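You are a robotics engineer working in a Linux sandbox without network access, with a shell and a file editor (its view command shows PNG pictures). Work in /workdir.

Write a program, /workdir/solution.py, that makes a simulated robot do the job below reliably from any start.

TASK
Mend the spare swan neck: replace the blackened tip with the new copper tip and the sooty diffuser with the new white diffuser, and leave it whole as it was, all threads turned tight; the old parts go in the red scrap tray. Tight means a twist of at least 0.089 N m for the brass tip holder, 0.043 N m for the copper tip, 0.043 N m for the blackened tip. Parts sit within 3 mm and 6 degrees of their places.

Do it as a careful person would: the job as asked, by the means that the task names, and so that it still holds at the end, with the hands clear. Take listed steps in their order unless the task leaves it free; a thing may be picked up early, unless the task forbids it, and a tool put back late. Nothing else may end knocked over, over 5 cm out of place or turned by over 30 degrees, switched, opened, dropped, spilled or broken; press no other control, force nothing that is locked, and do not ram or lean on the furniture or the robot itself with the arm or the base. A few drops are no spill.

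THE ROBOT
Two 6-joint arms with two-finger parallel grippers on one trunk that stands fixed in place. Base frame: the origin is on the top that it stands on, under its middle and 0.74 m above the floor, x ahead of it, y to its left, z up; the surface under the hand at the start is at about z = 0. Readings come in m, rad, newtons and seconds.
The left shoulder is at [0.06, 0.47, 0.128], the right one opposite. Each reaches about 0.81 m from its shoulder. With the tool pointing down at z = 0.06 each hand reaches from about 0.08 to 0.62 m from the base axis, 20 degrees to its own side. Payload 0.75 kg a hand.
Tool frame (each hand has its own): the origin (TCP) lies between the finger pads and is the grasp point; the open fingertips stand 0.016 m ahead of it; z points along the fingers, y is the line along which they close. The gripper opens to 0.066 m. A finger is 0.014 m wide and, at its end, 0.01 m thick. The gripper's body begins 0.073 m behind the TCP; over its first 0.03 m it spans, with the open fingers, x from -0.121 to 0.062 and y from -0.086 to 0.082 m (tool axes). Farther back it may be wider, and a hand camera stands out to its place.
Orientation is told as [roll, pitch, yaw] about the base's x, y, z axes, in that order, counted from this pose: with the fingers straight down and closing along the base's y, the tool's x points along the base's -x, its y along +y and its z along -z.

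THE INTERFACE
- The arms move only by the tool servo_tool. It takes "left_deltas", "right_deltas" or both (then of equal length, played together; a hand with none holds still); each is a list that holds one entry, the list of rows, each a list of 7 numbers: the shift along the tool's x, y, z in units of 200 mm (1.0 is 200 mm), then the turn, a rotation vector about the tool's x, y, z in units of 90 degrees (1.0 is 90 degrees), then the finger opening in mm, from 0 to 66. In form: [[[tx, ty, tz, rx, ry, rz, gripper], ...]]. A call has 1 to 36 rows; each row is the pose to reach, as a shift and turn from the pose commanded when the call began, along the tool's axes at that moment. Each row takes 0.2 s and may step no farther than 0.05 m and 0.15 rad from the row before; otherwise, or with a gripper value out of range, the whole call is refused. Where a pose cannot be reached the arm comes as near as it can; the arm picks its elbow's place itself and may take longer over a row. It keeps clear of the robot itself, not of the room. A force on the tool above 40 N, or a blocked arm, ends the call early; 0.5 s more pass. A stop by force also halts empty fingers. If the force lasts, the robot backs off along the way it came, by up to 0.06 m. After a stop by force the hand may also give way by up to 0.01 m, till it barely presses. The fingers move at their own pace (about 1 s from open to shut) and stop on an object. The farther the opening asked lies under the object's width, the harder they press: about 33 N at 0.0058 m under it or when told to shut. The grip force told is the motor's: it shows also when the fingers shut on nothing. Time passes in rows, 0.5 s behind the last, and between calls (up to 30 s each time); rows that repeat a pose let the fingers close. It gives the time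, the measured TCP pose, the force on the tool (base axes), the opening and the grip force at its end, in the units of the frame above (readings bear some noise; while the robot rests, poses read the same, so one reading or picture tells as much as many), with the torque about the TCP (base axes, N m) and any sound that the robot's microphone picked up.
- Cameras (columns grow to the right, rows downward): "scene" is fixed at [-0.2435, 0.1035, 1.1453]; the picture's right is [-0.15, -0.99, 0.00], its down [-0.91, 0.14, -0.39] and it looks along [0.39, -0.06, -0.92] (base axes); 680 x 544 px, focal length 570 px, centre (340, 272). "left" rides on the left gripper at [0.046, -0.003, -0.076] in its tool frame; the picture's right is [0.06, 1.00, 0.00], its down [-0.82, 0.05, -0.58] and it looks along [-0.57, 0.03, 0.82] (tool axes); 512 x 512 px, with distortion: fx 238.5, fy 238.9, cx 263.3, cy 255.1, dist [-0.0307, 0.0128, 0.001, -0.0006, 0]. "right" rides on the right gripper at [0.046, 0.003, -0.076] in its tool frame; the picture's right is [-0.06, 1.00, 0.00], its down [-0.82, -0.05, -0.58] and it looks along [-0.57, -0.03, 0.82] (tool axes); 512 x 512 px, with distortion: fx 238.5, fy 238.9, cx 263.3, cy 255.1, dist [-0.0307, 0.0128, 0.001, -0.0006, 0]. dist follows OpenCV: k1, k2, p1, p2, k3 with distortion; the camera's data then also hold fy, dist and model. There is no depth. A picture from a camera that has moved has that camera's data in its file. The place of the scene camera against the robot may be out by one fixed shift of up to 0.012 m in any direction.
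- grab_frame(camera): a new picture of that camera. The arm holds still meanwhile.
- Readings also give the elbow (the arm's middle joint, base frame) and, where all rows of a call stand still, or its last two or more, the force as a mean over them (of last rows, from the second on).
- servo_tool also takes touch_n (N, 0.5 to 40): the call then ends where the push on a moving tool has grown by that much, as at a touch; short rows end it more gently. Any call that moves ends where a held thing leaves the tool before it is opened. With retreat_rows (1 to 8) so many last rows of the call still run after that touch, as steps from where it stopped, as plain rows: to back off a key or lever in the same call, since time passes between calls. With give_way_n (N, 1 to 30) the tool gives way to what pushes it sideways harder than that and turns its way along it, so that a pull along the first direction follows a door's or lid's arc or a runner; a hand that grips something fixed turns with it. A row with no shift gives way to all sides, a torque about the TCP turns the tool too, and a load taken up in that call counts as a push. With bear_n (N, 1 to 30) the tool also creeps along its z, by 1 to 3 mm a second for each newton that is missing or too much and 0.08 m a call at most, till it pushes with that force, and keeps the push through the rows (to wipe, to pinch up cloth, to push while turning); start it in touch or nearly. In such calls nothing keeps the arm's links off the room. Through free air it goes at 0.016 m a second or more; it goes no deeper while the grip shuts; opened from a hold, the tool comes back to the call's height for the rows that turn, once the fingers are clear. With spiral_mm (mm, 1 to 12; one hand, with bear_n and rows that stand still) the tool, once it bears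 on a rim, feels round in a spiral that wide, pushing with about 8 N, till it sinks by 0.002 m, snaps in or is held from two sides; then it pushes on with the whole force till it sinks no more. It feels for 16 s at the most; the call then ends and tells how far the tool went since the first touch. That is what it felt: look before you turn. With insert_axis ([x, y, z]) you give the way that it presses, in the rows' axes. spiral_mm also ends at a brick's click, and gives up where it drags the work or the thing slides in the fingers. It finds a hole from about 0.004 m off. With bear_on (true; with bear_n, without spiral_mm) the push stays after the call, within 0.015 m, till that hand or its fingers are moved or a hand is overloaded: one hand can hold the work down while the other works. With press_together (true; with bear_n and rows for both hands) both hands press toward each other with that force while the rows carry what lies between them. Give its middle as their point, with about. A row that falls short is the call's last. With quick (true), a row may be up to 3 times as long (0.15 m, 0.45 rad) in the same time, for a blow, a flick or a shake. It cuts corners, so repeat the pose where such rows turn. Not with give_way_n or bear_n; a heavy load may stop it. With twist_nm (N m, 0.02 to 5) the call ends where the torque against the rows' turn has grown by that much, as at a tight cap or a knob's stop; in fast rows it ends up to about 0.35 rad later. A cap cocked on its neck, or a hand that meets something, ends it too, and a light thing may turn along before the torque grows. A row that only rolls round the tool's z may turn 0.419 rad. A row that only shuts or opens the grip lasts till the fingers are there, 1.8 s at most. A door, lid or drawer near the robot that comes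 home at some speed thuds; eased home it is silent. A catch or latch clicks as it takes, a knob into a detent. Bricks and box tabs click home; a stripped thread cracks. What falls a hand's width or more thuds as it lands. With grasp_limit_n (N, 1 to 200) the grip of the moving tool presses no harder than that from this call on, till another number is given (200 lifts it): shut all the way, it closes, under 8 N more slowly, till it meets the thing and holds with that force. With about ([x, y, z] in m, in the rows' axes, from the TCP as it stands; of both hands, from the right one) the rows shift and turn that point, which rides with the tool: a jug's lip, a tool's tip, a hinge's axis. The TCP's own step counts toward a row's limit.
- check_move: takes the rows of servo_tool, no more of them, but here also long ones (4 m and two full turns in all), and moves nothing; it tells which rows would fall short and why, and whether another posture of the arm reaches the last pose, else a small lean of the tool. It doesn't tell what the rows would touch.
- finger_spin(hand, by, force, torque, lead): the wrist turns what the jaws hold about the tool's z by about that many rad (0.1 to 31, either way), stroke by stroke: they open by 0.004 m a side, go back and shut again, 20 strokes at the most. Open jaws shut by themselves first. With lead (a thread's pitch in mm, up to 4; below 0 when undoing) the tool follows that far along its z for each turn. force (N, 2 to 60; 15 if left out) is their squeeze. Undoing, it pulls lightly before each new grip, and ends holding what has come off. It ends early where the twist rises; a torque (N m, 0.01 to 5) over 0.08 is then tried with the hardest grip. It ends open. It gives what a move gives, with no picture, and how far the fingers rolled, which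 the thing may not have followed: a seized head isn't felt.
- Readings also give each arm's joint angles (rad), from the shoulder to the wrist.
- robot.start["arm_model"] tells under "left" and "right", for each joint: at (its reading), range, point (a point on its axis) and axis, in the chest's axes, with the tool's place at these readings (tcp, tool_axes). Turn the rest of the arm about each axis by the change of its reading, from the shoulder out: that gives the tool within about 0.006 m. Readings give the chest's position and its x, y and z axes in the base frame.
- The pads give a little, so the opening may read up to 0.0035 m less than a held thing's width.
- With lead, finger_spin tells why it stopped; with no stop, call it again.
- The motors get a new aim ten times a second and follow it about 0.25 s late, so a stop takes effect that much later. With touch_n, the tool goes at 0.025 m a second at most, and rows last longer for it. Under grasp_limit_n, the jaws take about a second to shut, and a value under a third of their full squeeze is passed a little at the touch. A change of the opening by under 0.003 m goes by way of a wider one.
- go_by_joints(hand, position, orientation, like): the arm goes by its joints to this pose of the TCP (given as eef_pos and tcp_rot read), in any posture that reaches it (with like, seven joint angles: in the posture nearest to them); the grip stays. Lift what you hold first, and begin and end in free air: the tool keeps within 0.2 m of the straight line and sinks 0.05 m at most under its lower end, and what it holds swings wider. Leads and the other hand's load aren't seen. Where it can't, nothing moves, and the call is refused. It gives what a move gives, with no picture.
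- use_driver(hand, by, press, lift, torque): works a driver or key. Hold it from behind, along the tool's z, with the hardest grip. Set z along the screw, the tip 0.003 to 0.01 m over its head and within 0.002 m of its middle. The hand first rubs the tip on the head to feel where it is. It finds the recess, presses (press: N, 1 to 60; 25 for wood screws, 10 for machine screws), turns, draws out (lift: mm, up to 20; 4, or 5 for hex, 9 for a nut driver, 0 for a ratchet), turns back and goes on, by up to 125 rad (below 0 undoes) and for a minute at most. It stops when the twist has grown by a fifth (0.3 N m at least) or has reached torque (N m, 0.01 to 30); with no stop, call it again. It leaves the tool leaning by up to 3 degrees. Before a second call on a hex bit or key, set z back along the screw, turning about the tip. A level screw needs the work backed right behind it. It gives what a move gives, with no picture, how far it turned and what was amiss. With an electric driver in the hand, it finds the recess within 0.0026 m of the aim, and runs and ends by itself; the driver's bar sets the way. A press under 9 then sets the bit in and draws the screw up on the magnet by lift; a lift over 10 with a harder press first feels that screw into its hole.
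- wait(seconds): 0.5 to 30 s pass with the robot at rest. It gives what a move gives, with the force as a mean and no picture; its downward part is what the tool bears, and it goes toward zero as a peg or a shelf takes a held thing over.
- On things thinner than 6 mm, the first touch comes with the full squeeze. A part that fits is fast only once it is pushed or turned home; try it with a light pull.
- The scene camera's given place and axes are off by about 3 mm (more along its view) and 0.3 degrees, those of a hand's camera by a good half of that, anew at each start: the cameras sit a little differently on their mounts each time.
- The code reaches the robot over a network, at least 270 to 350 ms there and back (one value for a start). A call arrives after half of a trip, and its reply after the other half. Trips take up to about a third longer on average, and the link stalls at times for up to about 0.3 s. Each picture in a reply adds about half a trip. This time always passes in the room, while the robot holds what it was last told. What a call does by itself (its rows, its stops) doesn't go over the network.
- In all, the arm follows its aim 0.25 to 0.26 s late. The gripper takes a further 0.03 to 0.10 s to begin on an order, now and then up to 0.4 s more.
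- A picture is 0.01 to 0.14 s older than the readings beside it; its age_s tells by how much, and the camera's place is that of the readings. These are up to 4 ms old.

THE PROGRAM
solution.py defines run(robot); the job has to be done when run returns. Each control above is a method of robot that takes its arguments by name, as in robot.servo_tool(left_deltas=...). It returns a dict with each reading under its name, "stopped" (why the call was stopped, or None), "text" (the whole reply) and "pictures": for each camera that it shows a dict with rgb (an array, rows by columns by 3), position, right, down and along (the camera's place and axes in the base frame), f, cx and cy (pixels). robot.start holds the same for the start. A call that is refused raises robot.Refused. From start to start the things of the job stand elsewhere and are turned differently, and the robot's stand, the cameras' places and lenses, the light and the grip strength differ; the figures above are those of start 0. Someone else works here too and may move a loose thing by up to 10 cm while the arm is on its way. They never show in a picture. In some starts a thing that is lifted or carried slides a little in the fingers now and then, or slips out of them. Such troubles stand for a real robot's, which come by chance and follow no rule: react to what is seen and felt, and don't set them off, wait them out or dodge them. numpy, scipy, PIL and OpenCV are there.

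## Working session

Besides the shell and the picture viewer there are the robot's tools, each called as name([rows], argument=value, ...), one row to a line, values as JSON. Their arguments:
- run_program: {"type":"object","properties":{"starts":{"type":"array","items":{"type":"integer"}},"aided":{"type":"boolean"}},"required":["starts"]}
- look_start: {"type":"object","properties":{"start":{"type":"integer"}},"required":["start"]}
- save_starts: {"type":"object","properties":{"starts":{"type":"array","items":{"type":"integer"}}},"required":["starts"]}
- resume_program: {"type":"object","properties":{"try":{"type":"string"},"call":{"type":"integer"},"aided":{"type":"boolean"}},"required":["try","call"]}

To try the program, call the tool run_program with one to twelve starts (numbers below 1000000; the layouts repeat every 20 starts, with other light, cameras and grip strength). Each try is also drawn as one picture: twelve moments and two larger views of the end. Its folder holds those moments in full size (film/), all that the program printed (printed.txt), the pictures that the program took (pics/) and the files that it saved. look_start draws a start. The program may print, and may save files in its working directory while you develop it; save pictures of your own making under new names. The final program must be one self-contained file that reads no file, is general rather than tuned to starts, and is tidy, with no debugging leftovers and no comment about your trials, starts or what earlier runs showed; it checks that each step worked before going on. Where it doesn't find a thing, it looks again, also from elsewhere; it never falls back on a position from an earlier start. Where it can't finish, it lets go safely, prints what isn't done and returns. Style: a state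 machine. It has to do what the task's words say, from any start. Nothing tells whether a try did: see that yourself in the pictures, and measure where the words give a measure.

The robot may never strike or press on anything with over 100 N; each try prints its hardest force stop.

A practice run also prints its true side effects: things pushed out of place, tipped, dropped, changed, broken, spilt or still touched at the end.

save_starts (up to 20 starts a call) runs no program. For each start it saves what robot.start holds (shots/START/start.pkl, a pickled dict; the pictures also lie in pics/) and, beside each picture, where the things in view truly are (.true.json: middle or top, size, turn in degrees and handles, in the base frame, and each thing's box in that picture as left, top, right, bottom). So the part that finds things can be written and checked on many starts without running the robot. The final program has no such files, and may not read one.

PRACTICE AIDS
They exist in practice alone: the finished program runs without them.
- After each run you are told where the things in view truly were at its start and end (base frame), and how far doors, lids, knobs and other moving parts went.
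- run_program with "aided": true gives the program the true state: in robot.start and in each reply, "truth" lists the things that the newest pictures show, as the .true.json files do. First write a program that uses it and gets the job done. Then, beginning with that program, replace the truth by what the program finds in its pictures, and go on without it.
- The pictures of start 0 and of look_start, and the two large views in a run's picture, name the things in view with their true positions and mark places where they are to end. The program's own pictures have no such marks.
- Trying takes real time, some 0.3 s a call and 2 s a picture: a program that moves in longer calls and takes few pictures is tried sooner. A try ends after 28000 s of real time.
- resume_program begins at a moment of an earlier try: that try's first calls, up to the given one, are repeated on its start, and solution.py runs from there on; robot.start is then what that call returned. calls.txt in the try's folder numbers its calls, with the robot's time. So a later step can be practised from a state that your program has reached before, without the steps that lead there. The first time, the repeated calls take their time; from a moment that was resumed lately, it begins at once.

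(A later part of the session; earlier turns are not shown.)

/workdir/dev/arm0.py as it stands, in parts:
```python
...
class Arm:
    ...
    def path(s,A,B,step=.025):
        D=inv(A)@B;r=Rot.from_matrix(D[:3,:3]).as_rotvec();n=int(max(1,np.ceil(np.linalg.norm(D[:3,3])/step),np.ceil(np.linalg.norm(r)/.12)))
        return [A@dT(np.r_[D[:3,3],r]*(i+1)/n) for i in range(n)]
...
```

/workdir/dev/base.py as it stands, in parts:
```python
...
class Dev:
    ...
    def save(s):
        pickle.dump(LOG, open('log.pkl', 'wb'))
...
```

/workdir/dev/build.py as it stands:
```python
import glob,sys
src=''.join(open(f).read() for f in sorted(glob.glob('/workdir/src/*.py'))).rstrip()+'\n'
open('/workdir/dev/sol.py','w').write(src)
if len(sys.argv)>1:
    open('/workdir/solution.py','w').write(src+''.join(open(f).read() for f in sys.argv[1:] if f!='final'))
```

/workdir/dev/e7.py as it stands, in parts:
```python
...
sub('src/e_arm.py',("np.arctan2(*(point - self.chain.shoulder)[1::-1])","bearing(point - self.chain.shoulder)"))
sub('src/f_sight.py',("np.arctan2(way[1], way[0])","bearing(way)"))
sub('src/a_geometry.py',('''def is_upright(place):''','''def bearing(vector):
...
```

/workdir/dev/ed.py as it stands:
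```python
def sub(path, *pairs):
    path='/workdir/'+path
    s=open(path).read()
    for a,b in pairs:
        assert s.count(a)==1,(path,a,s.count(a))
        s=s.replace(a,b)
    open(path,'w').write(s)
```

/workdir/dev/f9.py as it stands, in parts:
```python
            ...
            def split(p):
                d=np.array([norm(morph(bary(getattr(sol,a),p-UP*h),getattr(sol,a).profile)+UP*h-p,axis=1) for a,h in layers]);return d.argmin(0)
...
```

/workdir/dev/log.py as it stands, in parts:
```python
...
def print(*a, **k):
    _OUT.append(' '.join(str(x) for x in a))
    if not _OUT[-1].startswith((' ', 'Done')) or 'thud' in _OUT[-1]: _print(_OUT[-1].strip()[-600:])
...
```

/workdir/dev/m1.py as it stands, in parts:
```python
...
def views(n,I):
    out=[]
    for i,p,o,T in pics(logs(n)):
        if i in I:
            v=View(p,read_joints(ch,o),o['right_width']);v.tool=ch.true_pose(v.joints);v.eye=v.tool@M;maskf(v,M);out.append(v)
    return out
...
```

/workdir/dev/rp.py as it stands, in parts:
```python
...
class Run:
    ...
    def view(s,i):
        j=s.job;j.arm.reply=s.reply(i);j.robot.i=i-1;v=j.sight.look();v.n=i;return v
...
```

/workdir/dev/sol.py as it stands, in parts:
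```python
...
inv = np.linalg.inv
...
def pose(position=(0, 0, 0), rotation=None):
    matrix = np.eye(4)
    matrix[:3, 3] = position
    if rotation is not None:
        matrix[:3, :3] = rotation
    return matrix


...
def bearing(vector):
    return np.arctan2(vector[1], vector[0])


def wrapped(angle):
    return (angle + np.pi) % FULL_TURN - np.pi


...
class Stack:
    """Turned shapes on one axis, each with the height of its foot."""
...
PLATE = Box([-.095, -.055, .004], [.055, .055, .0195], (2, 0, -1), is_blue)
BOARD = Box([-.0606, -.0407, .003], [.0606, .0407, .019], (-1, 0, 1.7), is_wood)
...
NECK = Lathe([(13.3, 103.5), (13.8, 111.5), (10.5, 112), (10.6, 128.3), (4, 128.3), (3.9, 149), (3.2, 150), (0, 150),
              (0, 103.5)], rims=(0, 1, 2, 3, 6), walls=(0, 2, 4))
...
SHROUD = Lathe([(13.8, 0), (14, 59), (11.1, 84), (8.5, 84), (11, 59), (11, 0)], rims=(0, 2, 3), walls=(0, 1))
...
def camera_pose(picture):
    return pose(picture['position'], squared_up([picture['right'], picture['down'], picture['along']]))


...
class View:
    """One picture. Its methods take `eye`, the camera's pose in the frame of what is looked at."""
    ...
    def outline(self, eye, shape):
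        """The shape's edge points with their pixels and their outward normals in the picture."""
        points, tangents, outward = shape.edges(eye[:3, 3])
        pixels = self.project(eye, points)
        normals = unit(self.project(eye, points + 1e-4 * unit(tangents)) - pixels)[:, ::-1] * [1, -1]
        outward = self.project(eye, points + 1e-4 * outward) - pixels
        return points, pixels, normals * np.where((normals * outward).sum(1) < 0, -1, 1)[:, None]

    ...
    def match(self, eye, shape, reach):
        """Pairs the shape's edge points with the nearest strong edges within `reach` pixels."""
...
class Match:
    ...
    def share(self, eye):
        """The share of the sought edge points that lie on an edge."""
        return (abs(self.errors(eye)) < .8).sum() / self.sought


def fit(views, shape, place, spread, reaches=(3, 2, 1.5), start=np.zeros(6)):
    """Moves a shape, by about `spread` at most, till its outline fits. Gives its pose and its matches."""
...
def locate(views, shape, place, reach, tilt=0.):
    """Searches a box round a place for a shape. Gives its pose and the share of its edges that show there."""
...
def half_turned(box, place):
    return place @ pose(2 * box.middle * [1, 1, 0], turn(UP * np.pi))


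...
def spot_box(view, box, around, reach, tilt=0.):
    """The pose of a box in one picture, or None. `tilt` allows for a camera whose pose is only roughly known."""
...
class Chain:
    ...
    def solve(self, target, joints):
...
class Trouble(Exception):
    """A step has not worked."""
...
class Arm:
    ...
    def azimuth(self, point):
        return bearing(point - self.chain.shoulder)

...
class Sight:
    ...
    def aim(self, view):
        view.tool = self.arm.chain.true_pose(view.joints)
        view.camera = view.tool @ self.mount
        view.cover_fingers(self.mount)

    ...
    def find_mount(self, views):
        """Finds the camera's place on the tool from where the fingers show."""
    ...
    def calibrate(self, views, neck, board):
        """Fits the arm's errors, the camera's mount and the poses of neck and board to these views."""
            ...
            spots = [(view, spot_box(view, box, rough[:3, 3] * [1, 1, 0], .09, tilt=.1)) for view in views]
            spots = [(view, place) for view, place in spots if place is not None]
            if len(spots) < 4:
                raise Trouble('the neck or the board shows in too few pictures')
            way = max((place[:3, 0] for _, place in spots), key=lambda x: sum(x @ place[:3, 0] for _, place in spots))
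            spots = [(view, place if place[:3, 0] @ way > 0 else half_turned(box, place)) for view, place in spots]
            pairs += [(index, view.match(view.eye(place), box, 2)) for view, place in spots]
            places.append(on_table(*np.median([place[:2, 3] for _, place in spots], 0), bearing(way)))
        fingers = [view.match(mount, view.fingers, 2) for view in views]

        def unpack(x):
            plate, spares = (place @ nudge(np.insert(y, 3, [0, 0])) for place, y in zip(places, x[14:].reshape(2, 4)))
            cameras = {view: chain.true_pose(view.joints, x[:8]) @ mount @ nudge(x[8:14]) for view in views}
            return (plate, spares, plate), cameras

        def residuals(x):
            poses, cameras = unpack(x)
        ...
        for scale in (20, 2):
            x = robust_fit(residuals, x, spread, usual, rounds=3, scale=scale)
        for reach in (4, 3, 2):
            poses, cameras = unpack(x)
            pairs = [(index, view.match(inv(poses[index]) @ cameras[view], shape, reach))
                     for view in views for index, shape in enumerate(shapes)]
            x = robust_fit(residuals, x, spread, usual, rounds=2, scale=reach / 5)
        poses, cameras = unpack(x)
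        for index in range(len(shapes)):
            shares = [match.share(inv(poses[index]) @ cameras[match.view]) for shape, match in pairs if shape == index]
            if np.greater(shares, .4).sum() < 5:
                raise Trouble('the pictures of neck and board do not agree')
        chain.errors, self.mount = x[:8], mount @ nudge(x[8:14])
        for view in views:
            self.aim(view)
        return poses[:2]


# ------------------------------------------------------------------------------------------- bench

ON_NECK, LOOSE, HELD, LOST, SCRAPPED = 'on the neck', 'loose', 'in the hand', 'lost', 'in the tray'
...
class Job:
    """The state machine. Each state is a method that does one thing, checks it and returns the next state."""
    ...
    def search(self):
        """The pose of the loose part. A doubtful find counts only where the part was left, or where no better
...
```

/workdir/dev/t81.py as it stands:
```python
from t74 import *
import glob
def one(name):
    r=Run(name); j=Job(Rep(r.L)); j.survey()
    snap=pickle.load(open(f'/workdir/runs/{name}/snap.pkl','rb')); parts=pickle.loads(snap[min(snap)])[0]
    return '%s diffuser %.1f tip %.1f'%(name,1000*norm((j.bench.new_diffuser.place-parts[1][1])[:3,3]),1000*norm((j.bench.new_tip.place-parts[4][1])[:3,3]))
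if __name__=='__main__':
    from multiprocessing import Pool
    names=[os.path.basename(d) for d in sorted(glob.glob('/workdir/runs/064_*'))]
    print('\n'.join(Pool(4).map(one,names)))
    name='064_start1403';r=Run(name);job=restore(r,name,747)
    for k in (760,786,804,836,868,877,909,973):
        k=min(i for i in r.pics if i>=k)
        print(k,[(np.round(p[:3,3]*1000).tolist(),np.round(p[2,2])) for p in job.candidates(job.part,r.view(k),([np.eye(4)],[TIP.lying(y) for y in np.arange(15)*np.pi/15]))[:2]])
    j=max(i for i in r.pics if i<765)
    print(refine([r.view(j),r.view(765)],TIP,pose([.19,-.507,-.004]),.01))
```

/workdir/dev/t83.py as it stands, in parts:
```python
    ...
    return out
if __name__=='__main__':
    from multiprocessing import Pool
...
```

```bash
cd /workdir/dev; python3 build.py; cat > t84.py <<'E'
import sys,json,glob,pickle,cv2,numpy as np
src=open('/workdir/dev/sol.py').read()
src=src.replace("            if np.greater(shares, .4).sum() < 5:","            OUT.append(np.round(shares,2).tolist())\n            if False:")
src=src.replace("        fingers = [view.match(mount, view.fingers, 2) for view in views]","        fingers = [view.match(mount, view.fingers, 2) for view in views]; OUT.append([(np.round(p[:2,3]*1000).tolist(), round(np.degrees(bearing(p[:3,0])))) for p in places])")
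OUT=[]
exec(src)
np.set_printoptions(precision=2,suppress=True,linewidth=200)
def load(run,ref,k):
    start=pickle.load(open(f'/workdir/runs/{ref}/log.pkl','rb'))[0][2]
    class R: pass
    r=R();r.start=start;job=Job(r);sight,chain=job.sight,job.arm.chain
    fs=sorted(glob.glob(f'/workdir/runs/{run}/pics/*_right.png'))[1+11*k:12+11*k];views=[]
    for i,f in enumerate(fs):
        p=json.load(open(f[:-3]+'json'));p['rgb']=cv2.imread(f)[...,::-1]
        tool=camera_pose(p)@inv(sight.mount);az=job.arm.azimuth(tool[:3,3])
        j=chain.solve(tool,np.array([az,.2,1.4,0,1.5,wrapped(az-bearing(-tool[:3,0]))]))
        v=View(p,j,.012 if i==0 else .066);views.append(v)
    sight.aim(views[0]);sight.aim(views[1]);sight.find_mount(views[:2]);views=views[1:]
    for v in views: sight.aim(v)
    return job,views
def one(a):
    OUT.clear();job,views=load(*a)
    neck=next(p for v in views if (p:=spot_box(v,PLATE,np.array([.2,-.1,0]),.22,.1)) is not None)
    board=next(p for v in views if (p:=spot_box(v,BOARD,np.array([.15,-.25,0]),.22,.1)) is not None)
    n,b=job.sight.calibrate(views,neck,board)
    return a,list(OUT),np.degrees(job.arm.chain.errors),n[:3,3]*1000,np.degrees(bearing(n[:3,0]))
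if __name__=='__main__':
    from multiprocessing import Pool
    for o in Pool(4).map(one,[('071_start2558','072_start2558',k) for k in (0,1,2,7)]+[('072_start2558','072_start2558',0)]+[('071_start2348','072_start2348',k) for k in (0,1)]):
        print(o[0],o[2],o[3],round(o[4]));[print('    ',l) for l in o[1]]
E
time python3 t84.py
```

```text
('071_start2558', '072_start2558', 0) [-0.01  0.21 -0.6   2.45 -0.67 -1.52 -1.41  1.  ] [215.98 -52.62  -1.01] -62
     [([232.0, -68.0], -64), ([182.0, -286.0], 118)]
     [0.78, 0.95, 0.79, 0.84, 0.62, 0.83, 0.73, 0.77, 0.31, 0.35]
     [0.99, 1.0, 0.87, 0.0, 0.71, 0.55, 0.0, 0.76, 0.98, 0.69]
     [0.05, 0.43, 0.41, 0.33, 0.46, 0.54, 0.51, 0.38, 0.0, 0.0]
('071_start2558', '072_start2558', 1) [-0.02  0.42 -0.63  2.42 -0.66 -1.53 -1.43  0.98] [216.07 -52.79  -2.3 ] -62
     [([231.0, -68.0], -64), ([182.0, -286.0], 118)]
     [0.77, 0.97, 0.79, 0.86, 0.64, 0.79, 0.73, 0.76, 0.26, 0.25]
     [1.0, 0.99, 0.91, 0.0, 0.71, 0.55, 0.0, 0.8, 0.99, 0.65]
     [0.06, 0.51, 0.5, 0.3, 0.51, 0.7, 0.52, 0.36, 0.0, 0.0]
('071_start2558', '072_start2558', 2) [-0.01  0.34 -0.65  2.41 -0.71 -1.56 -1.45  0.99] [216.31 -52.29  -2.11] -62
     [([231.0, -67.0], -64), ([182.0, -286.0], 118)]
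     [0.79, 0.96, 0.79, 0.84, 0.62, 0.83, 0.77, 0.78, 0.39, 0.3]
     [1.0, 0.97, 0.9, 0.0, 0.72, 0.57, 0.0, 0.82, 0.99, 0.69]
     [0.05, 0.39, 0.49, 0.33, 0.4, 0.61, 0.57, 0.36, 0.0, 0.0]
('071_start2558', '072_start2558', 7) [-0.01  0.29 -0.71  2.34 -0.65 -1.48 -1.49  0.99] [217.   -52.37  -1.35] -62
     [([231.0, -68.0], -64), ([182.0, -286.0], 118)]
     [0.78, 0.95, 0.78, 0.85, 0.6, 0.83, 0.75, 0.76, 0.38, 0.3]
     [1.0, 0.99, 0.93, 0.0, 0.73, 0.59, 0.0, 0.77, 0.98, 0.69]
     [0.05, 0.38, 0.44, 0.36, 0.35, 0.37, 0.43, 0.38, 0.0, 0.0]
('072_start2558', '072_start2558', 0) [-0.02  0.4  -0.62  2.5  -0.65 -1.56 -1.45  1.  ] [215.41 -52.73  -2.23] -62
     [([231.0, -68.0], -64), ([182.0, -286.0], 119)]
     [0.76, 0.86, 0.77, 0.86, 0.64, 0.79, 0.74, 0.73, 0.24, 0.31]
     [0.99, 1.0, 0.89, 0.0, 0.73, 0.55, 0.0, 0.81, 0.99, 0.71]
     [0.09, 0.59, 0.49, 0.34, 0.51, 0.71, 0.6, 0.38, 0.0, 0.0]
('071_start2348', '072_start2348', 0) [-0.03  0.47 -0.72  3.98  0.51 -0.89 -1.52  1.  ] [189.31 -52.    -2.67] -64
     [([220.0, -63.0], -65), ([175.0, -224.0], 86)]
     [0.74, 0.88, 0.73, 0.91, 0.68, 0.64, 0.68, 0.79, 0.88, 0.1]
     [1.0, 0.73, 0.93, 0.46, 0.97, 0.9, 0.65, 0.9, 0.99, 0.67]
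     [0.43, 0.48, 0.55, 0.41, 0.54, 0.6, 0.85, 0.61, 0.0, 0.0]
('071_start2348', '072_start2348', 1) [-0.03  0.43 -0.68  3.9   0.47 -0.9  -1.31  0.97] [189.97 -52.11  -2.66] -64
     [([219.0, -63.0], -65), ([175.0, -224.0], 86)]
     [0.74, 0.8, 0.75, 0.91, 0.61, 0.68, 0.7, 0.79, 0.91, 0.48]
     [1.0, 0.61, 0.96, 0.43, 0.96, 0.94, 0.67, 0.78, 1.0, 0.81]
     [0.32, 0.38, 0.39, 0.38, 0.57, 0.64, 0.72, 0.55, 0.0, 0.0]
real	0m28.855s
user	0m54.670s
sys	0m1.068s
```

```bash
cd /workdir/dev; cat > t85.py <<'E'
from t84 import *
def crop(v,sh,P,size=250):
    eye=v.eye(P);px=v.outline(eye,sh)[1];c=(px.min(0)+px.max(0))/2;half=max(14,(px.max(0)-px.min(0)).max()*.65);k=size/(2*half)
    M=np.array([[k,0,-(c[0]-half)*k],[0,k,-(c[1]-half)*k]])
    im=cv2.warpAffine(np.clip(v.rgb[...,::-1]*200,0,255).astype(np.uint8),M,(size,size),flags=cv2.INTER_CUBIC)
    for q in px[::2]: cv2.circle(im,tuple((M@np.r_[q,1]*16).astype(int)),10,(0,255,0),-1,cv2.LINE_AA,4)
    return im
rows=[]
for a in (('071_start2558','072_start2558',7),('071_start2558','072_start2558',1),('071_start2348','072_start2348',1)):
    job,views=load(*a)
    neck=next(p for v in views if (p:=spot_box(v,PLATE,np.array([.2,-.1,0]),.22,.1)) is not None)
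    board=next(p for v in views if (p:=spot_box(v,BOARD,np.array([.15,-.25,0]),.22,.1)) is not None)
    n,b=job.sight.calibrate(views,neck,board);S=Stack((NECK,0),(SHROUD,.112))
    rows.append(np.hstack([crop(v,S,n) for v in views[1:7]]))
    for v in views[1:8]:
        p,s=locate([v],S,n,(.004,.004,0));print(np.round((p-n)[:2,3]*1000,1),round(s,2),end='; ')
    p,s=locate(views[1:8],S,n,(.004,.004,.003));print('\n all',(p-n)[:3,3]*1000,s)
cv2.imwrite('/workdir/v/s.png',np.vstack(rows))
E
python3 t85.py
```

```text
[-1.4 -0.3] 0.71; [-1.4 -0.6] 0.81; [-2.  -1.1] 0.79; [-0.6 -0.6] 0.63; [-1.2 -0.4] 0.77; [-1.1 -0.1] 0.73; [-1.9  0.2] 0.77; 
 all [-1.39 -0.4   0.06] 0.7035143814964707
[-0.9  0.5] 0.72; [-1.3 -0.4] 0.78; [-1.5 -0.6] 0.88; [ 0.1 -0.5] 0.61; [-0.5 -0.1] 0.78; [-0.9 -0.1] 0.75; [-1.6  0.4] 0.75; 
 all [-1.02 -0.07 -0.28] 0.6948283956324703
[-1.   0.8] 0.71; [-1.5 -0.2] 0.77; [-0.8 -0.5] 0.8; [0.1 0.1] 0.61; [-0.2  0.6] 0.75; [-0.3 -0.5] 0.79; [-0.7  1. ] 0.84; 
 all [-0.68  0.24 -0.77] 0.6823206504929671
```

View /workdir/v/s.png

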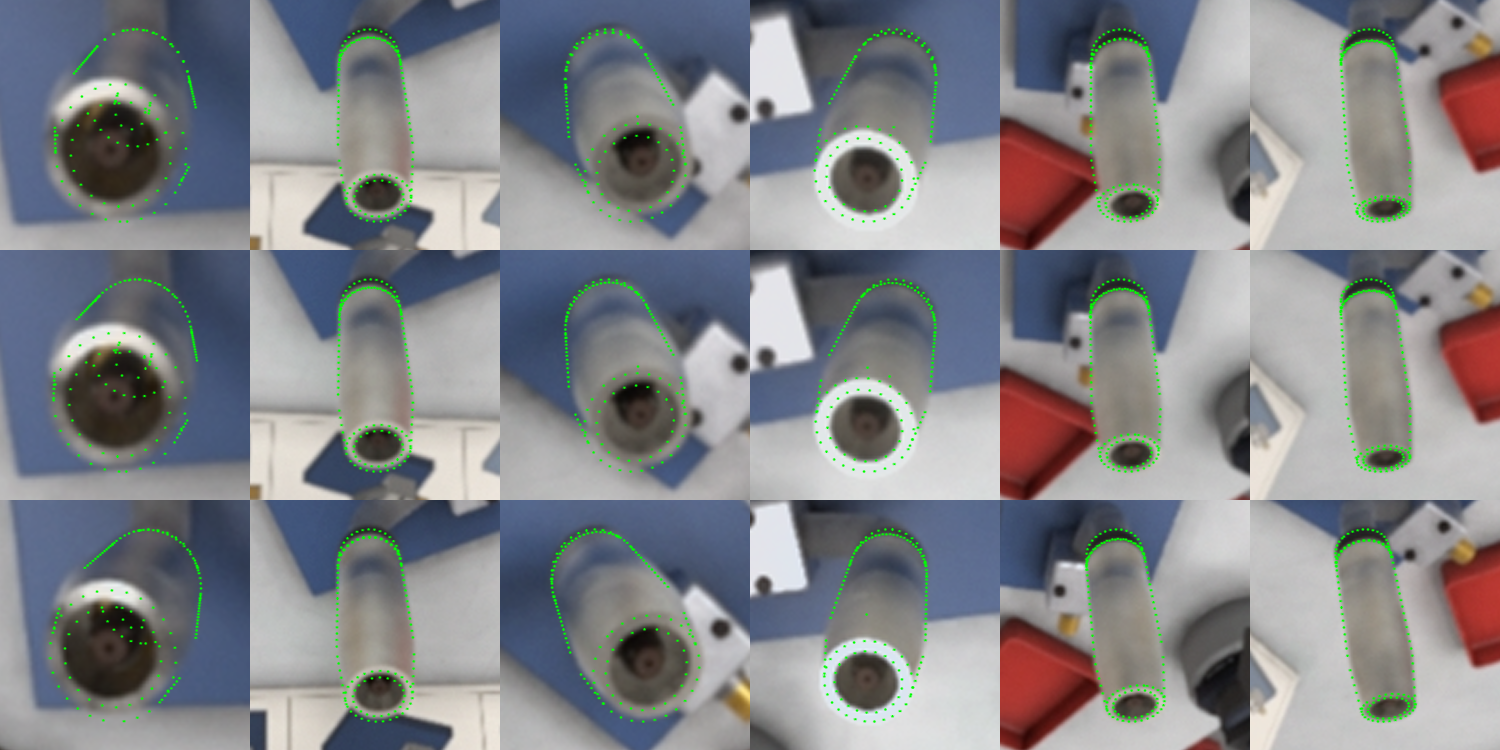

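```bash
cd /workdir/dev; python3 - <<'E'
from ed import sub
sub('src/f_sight.py',
('''        for index in range(len(shapes)):
            shares = [match.share(inv(poses[index]) @ cameras[match.view]) for shape, match in pairs if shape == index]
            if np.greater(shares, .4).sum() < 5:
                raise Trouble('the pictures of neck and board do not agree')
''','''        for view in views:
            view.camera = cameras[view]
        for shape, place in zip(shapes, poses):
            place, matches = fit(views, shape, place, [.002, .002, 0, 0, 0, 0])
            if sum(match.share(match.view.eye(place)) > .4 for match in matches) < 5:
                raise Trouble('the pictures of neck and board do not agree')
'''))
E
python3 build.py; cat > t86.py <<'E'
import t84
from t84 import *
import os
exec(open('/workdir/dev/sol.py').read(),t84.__dict__)
from t84 import *
def shares(views,shape,place):
    place,matches=fit(views,shape,place,[.002,.002,0,0,0,0])
    return sorted((m.share(m.view.eye(place)) for m in matches),reverse=True)[4]
def one(a):
    job,views=load(*a)
    try:
        neck=next(p for v in views if (p:=spot_box(v,PLATE,np.array([.2,-.1,0]),.22,.1)) is not None)
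        board=next(p for v in views if (p:=spot_box(v,BOARD,np.array([.15,-.25,0]),.22,.1)) is not None)
        n,b=job.sight.calibrate(views,neck,board)
    except Exception as e: return '%s FAIL %r'%(a,e)
    S=Stack((NECK,0),(SHROUD,.112))
    return '%s %d fifth-best: plate %.2f board %.2f stack %.2f | wrong: half-turned %.2f, 8 mm off %.2f'%(a[0],a[2],shares(views,PLATE,n),shares(views,BOARD,b),shares(views,S,n),shares(views,S,half_turned(PLATE,n)),max(shares(views,S,n@pose(d)) for d in ([.008,0,0],[0,.008,0],[-.008,0,0],[0,-.008,0])))
if __name__=='__main__':
    from multiprocessing import Pool
    jobs=[('071_start2558','072_start2558',k) for k in range(8)]+[('071_start2348','072_start2348',k) for k in (0,1)]
    jobs+=[(n,n,0) for n in (os.path.basename(d) for p in ('070','064') for d in sorted(glob.glob(f'/workdir/runs/{p}_*')))]
    print('\n'.join(Pool(4).map(one,jobs)))
E
time python3 t86.py; sed -i 's/064_\*/070_*/; /name=.064_start1403/,$d' t81.py; python3 t81.py
```

```text
071_start2558 0 fifth-best: plate 0.81 board 0.77 stack 0.68 | wrong: half-turned 0.12, 8 mm off 0.21
071_start2558 1 fifth-best: plate 0.80 board 0.80 stack 0.61 | wrong: half-turned 0.14, 8 mm off 0.21
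071_start2558 2 fifth-best: plate 0.80 board 0.82 stack 0.58 | wrong: half-turned 0.13, 8 mm off 0.20
071_start2558 3 fifth-best: plate 0.81 board 0.75 stack 0.61 | wrong: half-turned 0.10, 8 mm off 0.21
071_start2558 4 fifth-best: plate 0.81 board 0.79 stack 0.73 | wrong: half-turned 0.11, 8 mm off 0.19
071_start2558 5 fifth-best: plate 0.81 board 0.81 stack 0.66 | wrong: half-turned 0.13, 8 mm off 0.24
071_start2558 6 fifth-best: plate 0.79 board 0.81 stack 0.63 | wrong: half-turned 0.14, 8 mm off 0.22
071_start2558 7 fifth-best: plate 0.79 board 0.79 stack 0.65 | wrong: half-turned 0.12, 8 mm off 0.23
071_start2348 0 fifth-best: plate 0.78 board 0.89 stack 0.68 | wrong: half-turned 0.10, 8 mm off 0.25
071_start2348 1 fifth-best: plate 0.79 board 0.94 stack 0.61 | wrong: half-turned 0.11, 8 mm off 0.23
070_start1949 0 fifth-best: plate 0.89 board 0.94 stack 0.76 | wrong: half-turned 0.10, 8 mm off 0.27
070_start2201 0 fifth-best: plate 0.80 board 0.92 stack 0.75 | wrong: half-turned 0.12, 8 mm off 0.22
070_start2243 0 fifth-best: plate 0.80 board 0.95 stack 0.68 | wrong: half-turned 0.08, 8 mm off 0.20
070_start2264 0 fifth-best: plate 0.78 board 0.94 stack 0.60 | wrong: half-turned 0.08, 8 mm off 0.22
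064_start1382 0 fifth-best: plate 0.77 board 0.83 stack 0.44 | wrong: half-turned 0.13, 8 mm off 0.22
064_start1403 0 fifth-best: plate 0.79 board 0.96 stack 0.76 | wrong: half-turned 0.09, 8 mm off 0.25
064_start1424 0 fifth-best: plate 0.75 board 0.94 stack 0.52 | wrong: half-turned 0.11, 8 mm off 0.21
064_start1445 0 fifth-best: plate 0.82 board 0.94 stack 0.79 | wrong: half-turned 0.14, 8 mm off 0.26
064_start1466 0 fifth-best: plate 0.78 board 0.77 stack 0.76 | wrong: half-turned 0.12, 8 mm off 0.27
064_start1487 0 fifth-best: plate 0.82 board 0.94 stack 0.64 | wrong: half-turned 0.10, 8 mm off 0.24
064_start1508 0 fifth-best: plate 0.79 board 0.81 stack 0.73 | wrong: half-turned 0.11, 8 mm off 0.24
064_start1529 0 fifth-best: plate 0.88 board 0.91 stack 0.65 | wrong: half-turned 0.10, 8 mm off 0.29
064_start1550 0 fifth-best: plate 0.81 board 0.86 stack 0.71 | wrong: half-turned 0.11, 8 mm off 0.24
064_start1571 0 fifth-best: plate 0.79 board 0.94 stack 0.73 | wrong: half-turned 0.11, 8 mm off 0.22
070_start1949 diffuser 0.0 tip 0.0
070_start2201 diffuser 0.0 tip 0.0
070_start2243 diffuser 0.0 tip 0.0
070_start2264 diffuser 0.0 tip 0.0
real	3m56.592s
user	6m33.475s
sys	0m6.292s
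```

```bash
cd /workdir; grep -n "share\|\.4\b" src/f_sight.py | head -40; diff <(cat solution.py) dev/solution_071.txt && echo same
```

```text
71:            if sum(match.share(match.view.eye(place)) > .4 for match in matches) < 5:
same
```

```bash
cd /workdir; sed -n 40,110p src/f_sight.py; ls runs | tail -5
```

```text
                raise Trouble('the neck or the board shows in too few pictures')
            way = max((place[:3, 0] for _, place in spots), key=lambda x: sum(x @ place[:3, 0] for _, place in spots))
            spots = [(view, place if place[:3, 0] @ way > 0 else half_turned(box, place)) for view, place in spots]
            pairs += [(index, view.match(view.eye(place), box, 2)) for view, place in spots]
            places.append(on_table(*np.median([place[:2, 3] for _, place in spots], 0), bearing(way)))
        fingers = [view.match(mount, view.fingers, 2) for view in views]

        def unpack(x):
            plate, spares = (place @ nudge(np.insert(y, 3, [0, 0])) for place, y in zip(places, x[14:].reshape(2, 4)))
            cameras = {view: chain.true_pose(view.joints, x[:8]) @ mount @ nudge(x[8:14]) for view in views}
            return (plate, spares, plate), cameras

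        def residuals(x):
            poses, cameras = unpack(x)
            return np.concatenate([match.errors(inv(poses[index]) @ cameras[match.view]) for index, match in pairs]
                                  + [match.errors(mount @ nudge(x[8:14])) for match in fingers])

        spread = [.02] + [.15] * 5 + [.003] * 2 + [.006] * 3 + [.009] * 3 + [.15, .15, .01, .6] * 2
        x = usual = np.r_[np.zeros(6), BENDING, np.zeros(14)]
        for scale in (20, 2):
            x = robust_fit(residuals, x, spread, usual, rounds=3, scale=scale)
        for reach in (4, 3, 2):
            poses, cameras = unpack(x)
            pairs = [(index, view.match(inv(poses[index]) @ cameras[view], shape, reach))
                     for view in views for index, shape in enumerate(shapes)]
            x = robust_fit(residuals, x, spread, usual, rounds=2, scale=reach / 5)
        poses, cameras = unpack(x)
        for view in views:
            view.camera = cameras[view]
        for shape, place in zip(shapes, poses):
            place, matches = fit(views, shape, place, [.002, .002, 0, 0, 0, 0])
            if sum(match.share(match.view.eye(place)) > .4 for match in matches) < 5:
                raise Trouble('the pictures of neck and board do not agree')
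        chain.errors, self.mount = x[:8], mount @ nudge(x[8:14])
        for view in views:
            self.aim(view)
        return poses[:2]


071_start2537
071_start2558
071_start2579
072_start2348
072_start2558
```

```bash
cd /workdir; sed -i 's/match.view.eye(place)) > .4 for/match.view.eye(place)) > .35 for/' src/f_sight.py; python3 dev/build.py final; awk 'length>120' solution.py; python3 -c "import solution"; cp solution.py dev/solution_073.txt; diff solution.py dev/solution_071.txt; wc -l solution.py
```

```text
839,843c839,841
<         for view in views:
<             view.camera = cameras[view]
<         for shape, place in zip(shapes, poses):
<             place, matches = fit(views, shape, place, [.002, .002, 0, 0, 0, 0])
<             if sum(match.share(match.view.eye(place)) > .35 for match in matches) < 5:
---
>         for index in range(len(shapes)):
>             shares = [match.share(inv(poses[index]) @ cameras[match.view]) for shape, match in pairs if shape == index]
>             if np.greater(shares, .4).sum() < 5:
1603 solution.py
```

run_program(starts=[2600,2621,2642,2663,2684,2705,2726,2747,2768,2789,2810,2831], aided=false)

```text
start 2600: the program ran to its end; ended at 1111 s after 523 calls; force stops 0; side effects: none; picture: runs/073_start2600/film.png
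truly, at the start (base frame, m): swan neck holder middle [0.193, -0.061, 0.075], turned -75.0 degrees; white diffuser middle [0.162, -0.232, 0.028], turned -92.0 degrees; copper tip middle [0.055, -0.324, 0.015], turned 25.0 degrees; nickel gas shroud middle [0.2, -0.087, 0.154], turned -75.0 degrees; red scrap tray top [0.135, 0.139, 0.004], turned -98.0 degrees; spares board middle [0.162, -0.26, 0.013], turned -92.0 degrees
truly, at the end (base frame, m): swan neck holder middle [0.193, -0.061, 0.075], turned -75.0 degrees; nickel gas shroud middle [0.2, -0.087, 0.154], turned -75.0 degrees; blackened tip middle [0.136, 0.151, 0.009], turned -9.0 degrees; sooty diffuser middle [0.135, 0.126, 0.012], turned -57.0 degrees; red scrap tray top [0.135, 0.144, 0.004], turned -97.0 degrees; spares board middle [0.162, -0.26, 0.013], turned -92.0 degrees; neck leaflet middle [0.44, -0.066, 0.133], turned -90.0 degrees
Done: take the shroud off
Done: tighten the holder, so that it stays when the tip is undone
Done: scrap the blackened tip
Done: take the holder off
Done: scrap the sooty diffuser
Done: fit the white diffuser
Done: screw the holder on
Done: screw the copper tip in
Done: push the shroud on

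start 2621: the program ran to its end; ended at 1205 s after 581 calls; force stops 0; side effects: none; picture: runs/073_start2621/film.png
truly, at the start (base frame, m): swan neck holder middle [0.153, -0.068, 0.075], turned -55.0 degrees; white diffuser middle [0.149, -0.249, 0.028], turned -88.0 degrees; copper tip middle [0.062, -0.344, 0.015], turned -33.0 degrees; nickel gas shroud middle [0.168, -0.09, 0.154], turned -55.0 degrees; blackened tip middle [0.168, -0.09, 0.179], turned -55.0 degrees; red scrap tray top [0.163, 0.141, 0.004], turned -93.0 degrees; spares board middle [0.15, -0.277, 0.013], turned -88.0 degrees; neck leaflet middle [0.44, -0.053, 0.133], turned -108.0 degrees
truly, at the end (base frame, m): swan neck holder middle [0.153, -0.068, 0.075], turned -55.0 degrees; copper tip middle [0.168, -0.09, 0.179], turned 92.0 degrees; nickel gas shroud middle [0.168, -0.089, 0.154], turned -59.0 degrees; blackened tip middle [0.163, 0.149, 0.009], turned -12.0 degrees; sooty diffuser middle [0.163, 0.125, 0.012], turned -51.0 degrees; red scrap tray top [0.163, 0.143, 0.004], turned -93.0 degrees; spares board middle [0.15, -0.277, 0.013], turned -88.0 degrees; neck leaflet middle [0.44, -0.053, 0.133], turned -108.0 degrees
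Done: take the shroud off
Done: tighten the holder, so that it stays when the tip is undone
Done: scrap the blackened tip
Done: take the holder off
Done: scrap the sooty diffuser
Done: fit the white diffuser
Done: screw the holder on
Done: screw the copper tip in
Done: push the shroud on

start 2642: the program ran to its end; ended at 1133 s after 519 calls; force stops 0; side effects: none; picture: runs/073_start2642/film.png
truly, at the start (base frame, m): swan neck holder middle [0.197, -0.062, 0.075], turned -143.0 degrees; white diffuser middle [0.168, -0.227, 0.028], turned -92.0 degrees; copper tip middle [0.087, -0.198, 0.015], turned -148.0 degrees; nickel gas shroud middle [0.176, -0.078, 0.154], turned -143.0 degrees; blackened tip middle [0.176, -0.078, 0.179], turned -143.0 degrees; red scrap tray top [0.137, 0.149, 0.004], turned -69.0 degrees; spares board middle [0.167, -0.255, 0.013], turned -92.0 degrees; neck leaflet middle [0.449, -0.071, 0.133], turned -101.0 degrees
truly, at the end (base frame, m): swan neck holder middle [0.197, -0.062, 0.075], turned -143.0 degrees; copper tip middle [0.176, -0.078, 0.179], turned -2.0 degrees; nickel gas shroud middle [0.176, -0.078, 0.154], turned -147.0 degrees; blackened tip middle [0.127, 0.157, 0.009], turned -9.0 degrees; sooty diffuser middle [0.144, 0.137, 0.012], turned -134.0 degrees; red scrap tray top [0.137, 0.151, 0.004], turned -70.0 degrees; spares board middle [0.167, -0.255, 0.013], turned -92.0 degrees; neck leaflet middle [0.449, -0.071, 0.133], turned -101.0 degrees
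Done: take the shroud off
Done: tighten the holder, so that it stays when the tip is undone
Done: scrap the blackened tip
Done: take the holder off
Done: scrap the sooty diffuser
Done: fit the white diffuser
Done: screw the holder on
Done: screw the copper tip in
Done: push the shroud on

start 2663: the program ran to its end; ended at 1567 s after 727 calls; force stops 0; side effects: none; picture: runs/073_start2663/film.png
truly, at the start (base frame, m): swan neck holder middle [0.18, -0.064, 0.075], turned -144.0 degrees; white diffuser middle [0.109, -0.234, 0.028], turned -106.0 degrees; copper tip middle [0.13, -0.366, 0.015], turned -117.0 degrees; nickel gas shroud middle [0.159, -0.079, 0.154], turned -144.0 degrees; red scrap tray top [0.157, 0.155, 0.004], turned -104.0 degrees; neck leaflet middle [0.447, -0.086, 0.133], turned -91.0 degrees; spares board middle [0.101, -0.261, 0.013], turned -106.0 degrees
truly, at the end (base frame, m): swan neck holder middle [0.18, -0.064, 0.075], turned -143.0 degrees; copper tip middle [0.158, -0.079, 0.179], turned 62.0 degrees; nickel gas shroud middle [0.157, -0.079, 0.155], turned 135.0 degrees; blackened tip middle [0.16, 0.17, 0.009], turned 169.0 degrees; sooty diffuser middle [0.152, 0.14, 0.012], turned -142.0 degrees; red scrap tray top [0.157, 0.159, 0.004], turned -104.0 degrees; spares board middle [0.101, -0.261, 0.013], turned -106.0 degrees; neck leaflet middle [0.447, -0.086, 0.133], turned -91.0 degrees
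Done: take the shroud off
Done: tighten the holder, so that it stays when the tip is undone
Done: scrap the blackened tip
Done: take the holder off
Done: scrap the sooty diffuser
Done: fit the white diffuser
Done: screw the holder on
Done: screw the copper tip in
mount: the part has slipped out of the fingers
Done: push the shroud on

start 2684: the program ran to its end; ended at 1301 s after 590 calls; force stops 0; side effects: none; picture: runs/073_start2684/film.png
truly, at the start (base frame, m): swan neck holder middle [0.226, -0.046, 0.075], turned -75.0 degrees; white diffuser middle [0.145, -0.201, 0.028], turned -109.0 degrees; copper tip middle [0.038, -0.262, 0.015], turned -25.0 degrees; nickel gas shroud middle [0.233, -0.072, 0.154], turned -75.0 degrees; blackened tip middle [0.233, -0.072, 0.179], turned -75.0 degrees; red scrap tray top [0.126, 0.138, 0.004], turned -86.0 degrees; neck leaflet middle [0.45, -0.092, 0.133], turned -86.0 degrees; spares board middle [0.135, -0.227, 0.013], turned -109.0 degrees
truly, at the end (base frame, m): swan neck holder middle [0.225, -0.048, 0.075], turned -77.0 degrees; nickel gas shroud middle [0.231, -0.074, 0.154], turned -74.0 degrees; blackened tip middle [0.127, 0.149, 0.009], turned -8.0 degrees; sooty diffuser middle [0.131, 0.124, 0.012], turned -58.0 degrees; red scrap tray top [0.126, 0.141, 0.004], turned -86.0 degrees; spares board middle [0.135, -0.227, 0.013], turned -109.0 degrees; neck leaflet middle [0.45, -0.092, 0.133], turned -86.0 degrees
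Done: take the shroud off
Done: tighten the holder, so that it stays when the tip is undone
Done: scrap the blackened tip
Done: take the holder off
Done: scrap the sooty diffuser
Done: fit the white diffuser
Done: screw the holder on
Done: screw the copper tip in
Done: push the shroud on

start 2705: the program ran to its end; ended at 1120 s after 526 calls; force stops 0; side effects: none; picture: runs/073_start2705/film.png
truly, at the start (base frame, m): swan neck holder middle [0.22, -0.056, 0.075], turned -85.0 degrees; white diffuser middle [0.143, -0.214, 0.028], turned -107.0 degrees; copper tip middle [0.127, -0.135, 0.015], turned 86.0 degrees; nickel gas shroud middle [0.222, -0.082, 0.154], turned -85.0 degrees; blackened tip middle [0.222, -0.082, 0.179], turned -85.0 degrees; red scrap tray top [0.153, 0.133, 0.004], turned -71.0 degrees; neck leaflet middle [0.422, -0.091, 0.133], turned -97.0 degrees; spares board middle [0.134, -0.241, 0.013], turned -107.0 degrees
truly, at the end (base frame, m): swan neck holder middle [0.22, -0.056, 0.075], turned -85.0 degrees; copper tip middle [0.222, -0.082, 0.179], turned 145.0 degrees; nickel gas shroud middle [0.222, -0.082, 0.154], turned -85.0 degrees; blackened tip middle [0.146, 0.143, 0.009], turned -11.0 degrees; sooty diffuser middle [0.158, 0.119, 0.012], turned -71.0 degrees; red scrap tray top [0.153, 0.134, 0.004], turned -71.0 degrees; spares board middle [0.134, -0.241, 0.013], turned -107.0 degrees; neck leaflet middle [0.422, -0.091, 0.133], turned -97.0 degrees
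Done: take the shroud off
Done: tighten the holder, so that it stays when the tip is undone
Done: scrap the blackened tip
Done: take the holder off
Done: scrap the sooty diffuser
Done: fit the white diffuser
Done: screw the holder on
Done: screw the copper tip in
Done: push the shroud on

start 2726: the program ran to its end; ended at 1327 s after 641 calls; force stops 0; side effects: none; picture: runs/073_start2726/film.png
truly, at the start (base frame, m): swan neck holder middle [0.181, -0.037, 0.075], turned -45.0 degrees; white diffuser middle [0.141, -0.251, 0.028], turned -107.0 degrees; copper tip middle [0.222, -0.339, 0.015], turned -68.0 degrees; nickel gas shroud middle [0.2, -0.055, 0.154], turned -45.0 degrees; red scrap tray top [0.167, 0.16, 0.004], turned -86.0 degrees; spares board middle [0.133, -0.278, 0.013], turned -107.0 degrees
truly, at the end (base frame, m): swan neck holder middle [0.181, -0.037, 0.075], turned -45.0 degrees; nickel gas shroud middle [0.2, -0.055, 0.154], turned -43.0 degrees; blackened tip middle [0.159, 0.172, 0.009], turned -15.0 degrees; sooty diffuser middle [0.169, 0.146, 0.012], turned -34.0 degrees; red scrap tray top [0.167, 0.162, 0.004], turned -86.0 degrees; spares board middle [0.133, -0.278, 0.013], turned -107.0 degrees; neck leaflet middle [0.435, -0.031, 0.133], turned -78.0 degrees
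Done: take the shroud off
Done: tighten the holder, so that it stays when the tip is undone
Done: scrap the blackened tip
Done: take the holder off
Done: scrap the sooty diffuser
Done: fit the white diffuser
Done: screw the holder on
Done: screw the copper tip in
mount: the shroud does not snap home
Done: push the shroud on

start 2747: the program ran to its end; ended at 1103 s after 514 calls; force stops 0; side effects: none; picture: runs/073_start2747/film.png
truly, at the start (base frame, m): swan neck holder middle [0.183, -0.07, 0.075], turned -78.0 degrees; white diffuser middle [0.129, -0.233, 0.028], turned -83.0 degrees; copper tip middle [0.205, -0.198, 0.015], turned 97.0 degrees; nickel gas shroud middle [0.189, -0.096, 0.154], turned -78.0 degrees; blackened tip middle [0.189, -0.096, 0.179], turned -78.0 degrees; red scrap tray top [0.148, 0.121, 0.004], turned -83.0 degrees; neck leaflet middle [0.42, -0.067, 0.133], turned -103.0 degrees; spares board middle [0.132, -0.261, 0.013], turned -83.0 degrees
truly, at the end (base frame, m): swan neck holder middle [0.183, -0.07, 0.075], turned -78.0 degrees; copper tip middle [0.189, -0.095, 0.179], turned 3.0 degrees; nickel gas shroud middle [0.189, -0.095, 0.154], turned -78.0 degrees; blackened tip middle [0.145, 0.137, 0.009], turned -11.0 degrees; sooty diffuser middle [0.149, 0.112, 0.012], turned -40.0 degrees; red scrap tray top [0.149, 0.125, 0.004], turned -83.0 degrees; spares board middle [0.132, -0.261, 0.013], turned -83.0 degrees; neck leaflet middle [0.42, -0.067, 0.133], turned -103.0 degrees
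Done: take the shroud off
Done: tighten the holder, so that it stays when the tip is undone
Done: scrap the blackened tip
Done: take the holder off
Done: scrap the sooty diffuser
Done: fit the white diffuser
Done: screw the holder on
Done: screw the copper tip in
Done: push the shroud on

start 2768: the program ran to its end; ended at 1170 s after 544 calls; force stops 0; side effects: none; picture: runs/073_start2768/film.png
truly, at the start (base frame, m): swan neck holder middle [0.188, -0.036, 0.075], turned -65.0 degrees; white diffuser middle [0.158, -0.193, 0.028], turned -94.0 degrees; nickel gas shroud middle [0.199, -0.06, 0.154], turned -65.0 degrees; red scrap tray top [0.13, 0.143, 0.004], turned -92.0 degrees; spares board middle [0.156, -0.221, 0.013], turned -94.0 degrees; neck leaflet middle [0.454, -0.046, 0.133], turned -85.0 degrees
truly, at the end (base frame, m): swan neck holder middle [0.188, -0.036, 0.075], turned -65.0 degrees; nickel gas shroud middle [0.2, -0.06, 0.154], turned -64.0 degrees; blackened tip middle [0.125, 0.154, 0.009], turned -11.0 degrees; sooty diffuser middle [0.129, 0.125, 0.012], turned -52.0 degrees; red scrap tray top [0.131, 0.146, 0.004], turned -92.0 degrees; spares board middle [0.156, -0.221, 0.013], turned -94.0 degrees; neck leaflet middle [0.454, -0.046, 0.133], turned -85.0 degrees
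Done: take the shroud off
Done: tighten the holder, so that it stays when the tip is undone
Done: scrap the blackened tip
Done: take the holder off
Done: scrap the sooty diffuser
Done: fit the white diffuser
Done: screw the holder on
Done: screw the copper tip in
Done: push the shroud on

start 2789: the program ran to its end; ended at 1167 s after 535 calls; force stops 0; side effects: none; picture: runs/073_start2789/film.png
truly, at the start (base frame, m): swan neck holder middle [0.174, -0.059, 0.075], turned -112.0 degrees; white diffuser middle [0.167, -0.218, 0.028], turned -91.0 degrees; copper tip middle [0.088, -0.199, 0.015], turned 81.0 degrees; nickel gas shroud middle [0.164, -0.084, 0.154], turned -112.0 degrees; blackened tip middle [0.164, -0.084, 0.179], turned -112.0 degrees; red scrap tray top [0.112, 0.154, 0.004], turned -112.0 degrees; spares board middle [0.166, -0.246, 0.013], turned -91.0 degrees; neck leaflet middle [0.448, -0.074, 0.133], turned -81.0 degrees
truly, at the end (base frame, m): swan neck holder middle [0.174, -0.059, 0.075], turned -112.0 degrees; nickel gas shroud middle [0.165, -0.084, 0.154], turned -113.0 degrees; blackened tip middle [0.116, 0.158, 0.009], turned -6.0 degrees; sooty diffuser middle [0.103, 0.132, 0.012], turned -103.0 degrees; red scrap tray top [0.112, 0.156, 0.004], turned -112.0 degrees; spares board middle [0.166, -0.247, 0.013], turned -91.0 degrees; neck leaflet middle [0.448, -0.074, 0.133], turned -81.0 degrees
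Done: take the shroud off
Done: tighten the holder, so that it stays when the tip is undone
Done: scrap the blackened tip
Done: take the holder off
Done: scrap the sooty diffuser
Done: fit the white diffuser
Done: screw the holder on
Done: screw the copper tip in
Done: push the shroud on

start 2810: the program ran to its end; ended at 1252 s after 563 calls; force stops 0; side effects: none; picture: runs/073_start2810/film.png
truly, at the start (base frame, m): swan neck holder middle [0.209, -0.039, 0.075], turned -86.0 degrees; white diffuser middle [0.112, -0.216, 0.028], turned -85.0 degrees; copper tip middle [0.072, -0.27, 0.015], turned 80.0 degrees; nickel gas shroud middle [0.211, -0.065, 0.154], turned -86.0 degrees; red scrap tray top [0.105, 0.138, 0.004], turned -103.0 degrees; spares board middle [0.115, -0.244, 0.013], turned -85.0 degrees; neck leaflet middle [0.433, -0.071, 0.133], turned -97.0 degrees
truly, at the end (base frame, m): swan neck holder middle [0.209, -0.039, 0.075], turned -86.0 degrees; nickel gas shroud middle [0.212, -0.065, 0.154], turned -87.0 degrees; blackened tip middle [0.108, 0.148, 0.009], turned -8.0 degrees; sooty diffuser middle [0.101, 0.122, 0.012], turned -72.0 degrees; red scrap tray top [0.105, 0.14, 0.004], turned -103.0 degrees; spares board middle [0.115, -0.244, 0.013], turned -85.0 degrees; neck leaflet middle [0.433, -0.071, 0.133], turned -97.0 degrees
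Done: move the copper tip, which the board could knock over
Done: take the shroud off
Done: tighten the holder, so that it stays when the tip is undone
Done: scrap the blackened tip
Done: take the holder off
Done: scrap the sooty diffuser
Done: fit the white diffuser
Done: screw the holder on
Done: screw the copper tip in
Done: push the shroud on

start 2831: the program ran to its end; ended at 1242 s after 560 calls; force stops 0; side effects: none; picture: runs/073_start2831/film.png
truly, at the start (base frame, m): swan neck holder middle [0.259, -0.042, 0.075], turned -88.0 degrees; white diffuser middle [0.183, -0.225, 0.028], turned -121.0 degrees; copper tip middle [0.123, -0.095, 0.015], turned 24.0 degrees; nickel gas shroud middle [0.26, -0.069, 0.154], turned -88.0 degrees; blackened tip middle [0.26, -0.069, 0.179], turned -88.0 degrees; red scrap tray top [0.163, 0.144, 0.004], turned -90.0 degrees; spares board middle [0.169, -0.249, 0.013], turned -121.0 degrees; neck leaflet middle [0.446, -0.05, 0.133], turned -86.0 degrees
truly, at the end (base frame, m): swan neck holder middle [0.26, -0.042, 0.075], turned -88.0 degrees; nickel gas shroud middle [0.26, -0.069, 0.154], turned 166.0 degrees; blackened tip middle [0.164, 0.154, 0.009], turned -9.0 degrees; sooty diffuser middle [0.165, 0.126, 0.012], turned -82.0 degrees; red scrap tray top [0.164, 0.147, 0.004], turned -90.0 degrees; spares board middle [0.169, -0.249, 0.013], turned -121.0 degrees; neck leaflet middle [0.446, -0.05, 0.133], turned -86.0 degrees
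park: the part has slipped out of the fingers
Done: take the shroud off
Done: tighten the holder, so that it stays when the tip is undone
Done: scrap the blackened tip
Done: take the holder off
Done: scrap the sooty diffuser
Done: fit the white diffuser
Done: screw the holder on
Done: screw the copper tip in
Done: push the shroud on
```

```bash
cd /workdir; cat > /tmp/sheet.py <<'E'
import glob,re,sys
from PIL import Image, ImageDraw
run=sys.argv[1]
ds=sorted(glob.glob(f'runs/{run}_start*'))
W=300
sheet=Image.new('RGB',(W*6,W*4))
for i,d in enumerate(ds):
    ps=sorted(glob.glob(d+'/pics/*_right.png'),key=lambda p:int(re.search(r'(\d+)_right',p).group(1)))[-2:]
    for j,p in enumerate(ps):
        im=Image.open(p).convert('RGB').crop((185,120,335,270)).resize((W,W),Image.LANCZOS)
        ImageDraw.Draw(im).text((4,4),d.split('start')[1],fill=(255,255,0))
        k=2*i+j
        sheet.paste(im,((k%6)*W,(k//6)*W))
sheet.save(f'/tmp/sheet_{run}.png')
E
python3 /tmp/sheet.py 073
```

```text
(no output)
```

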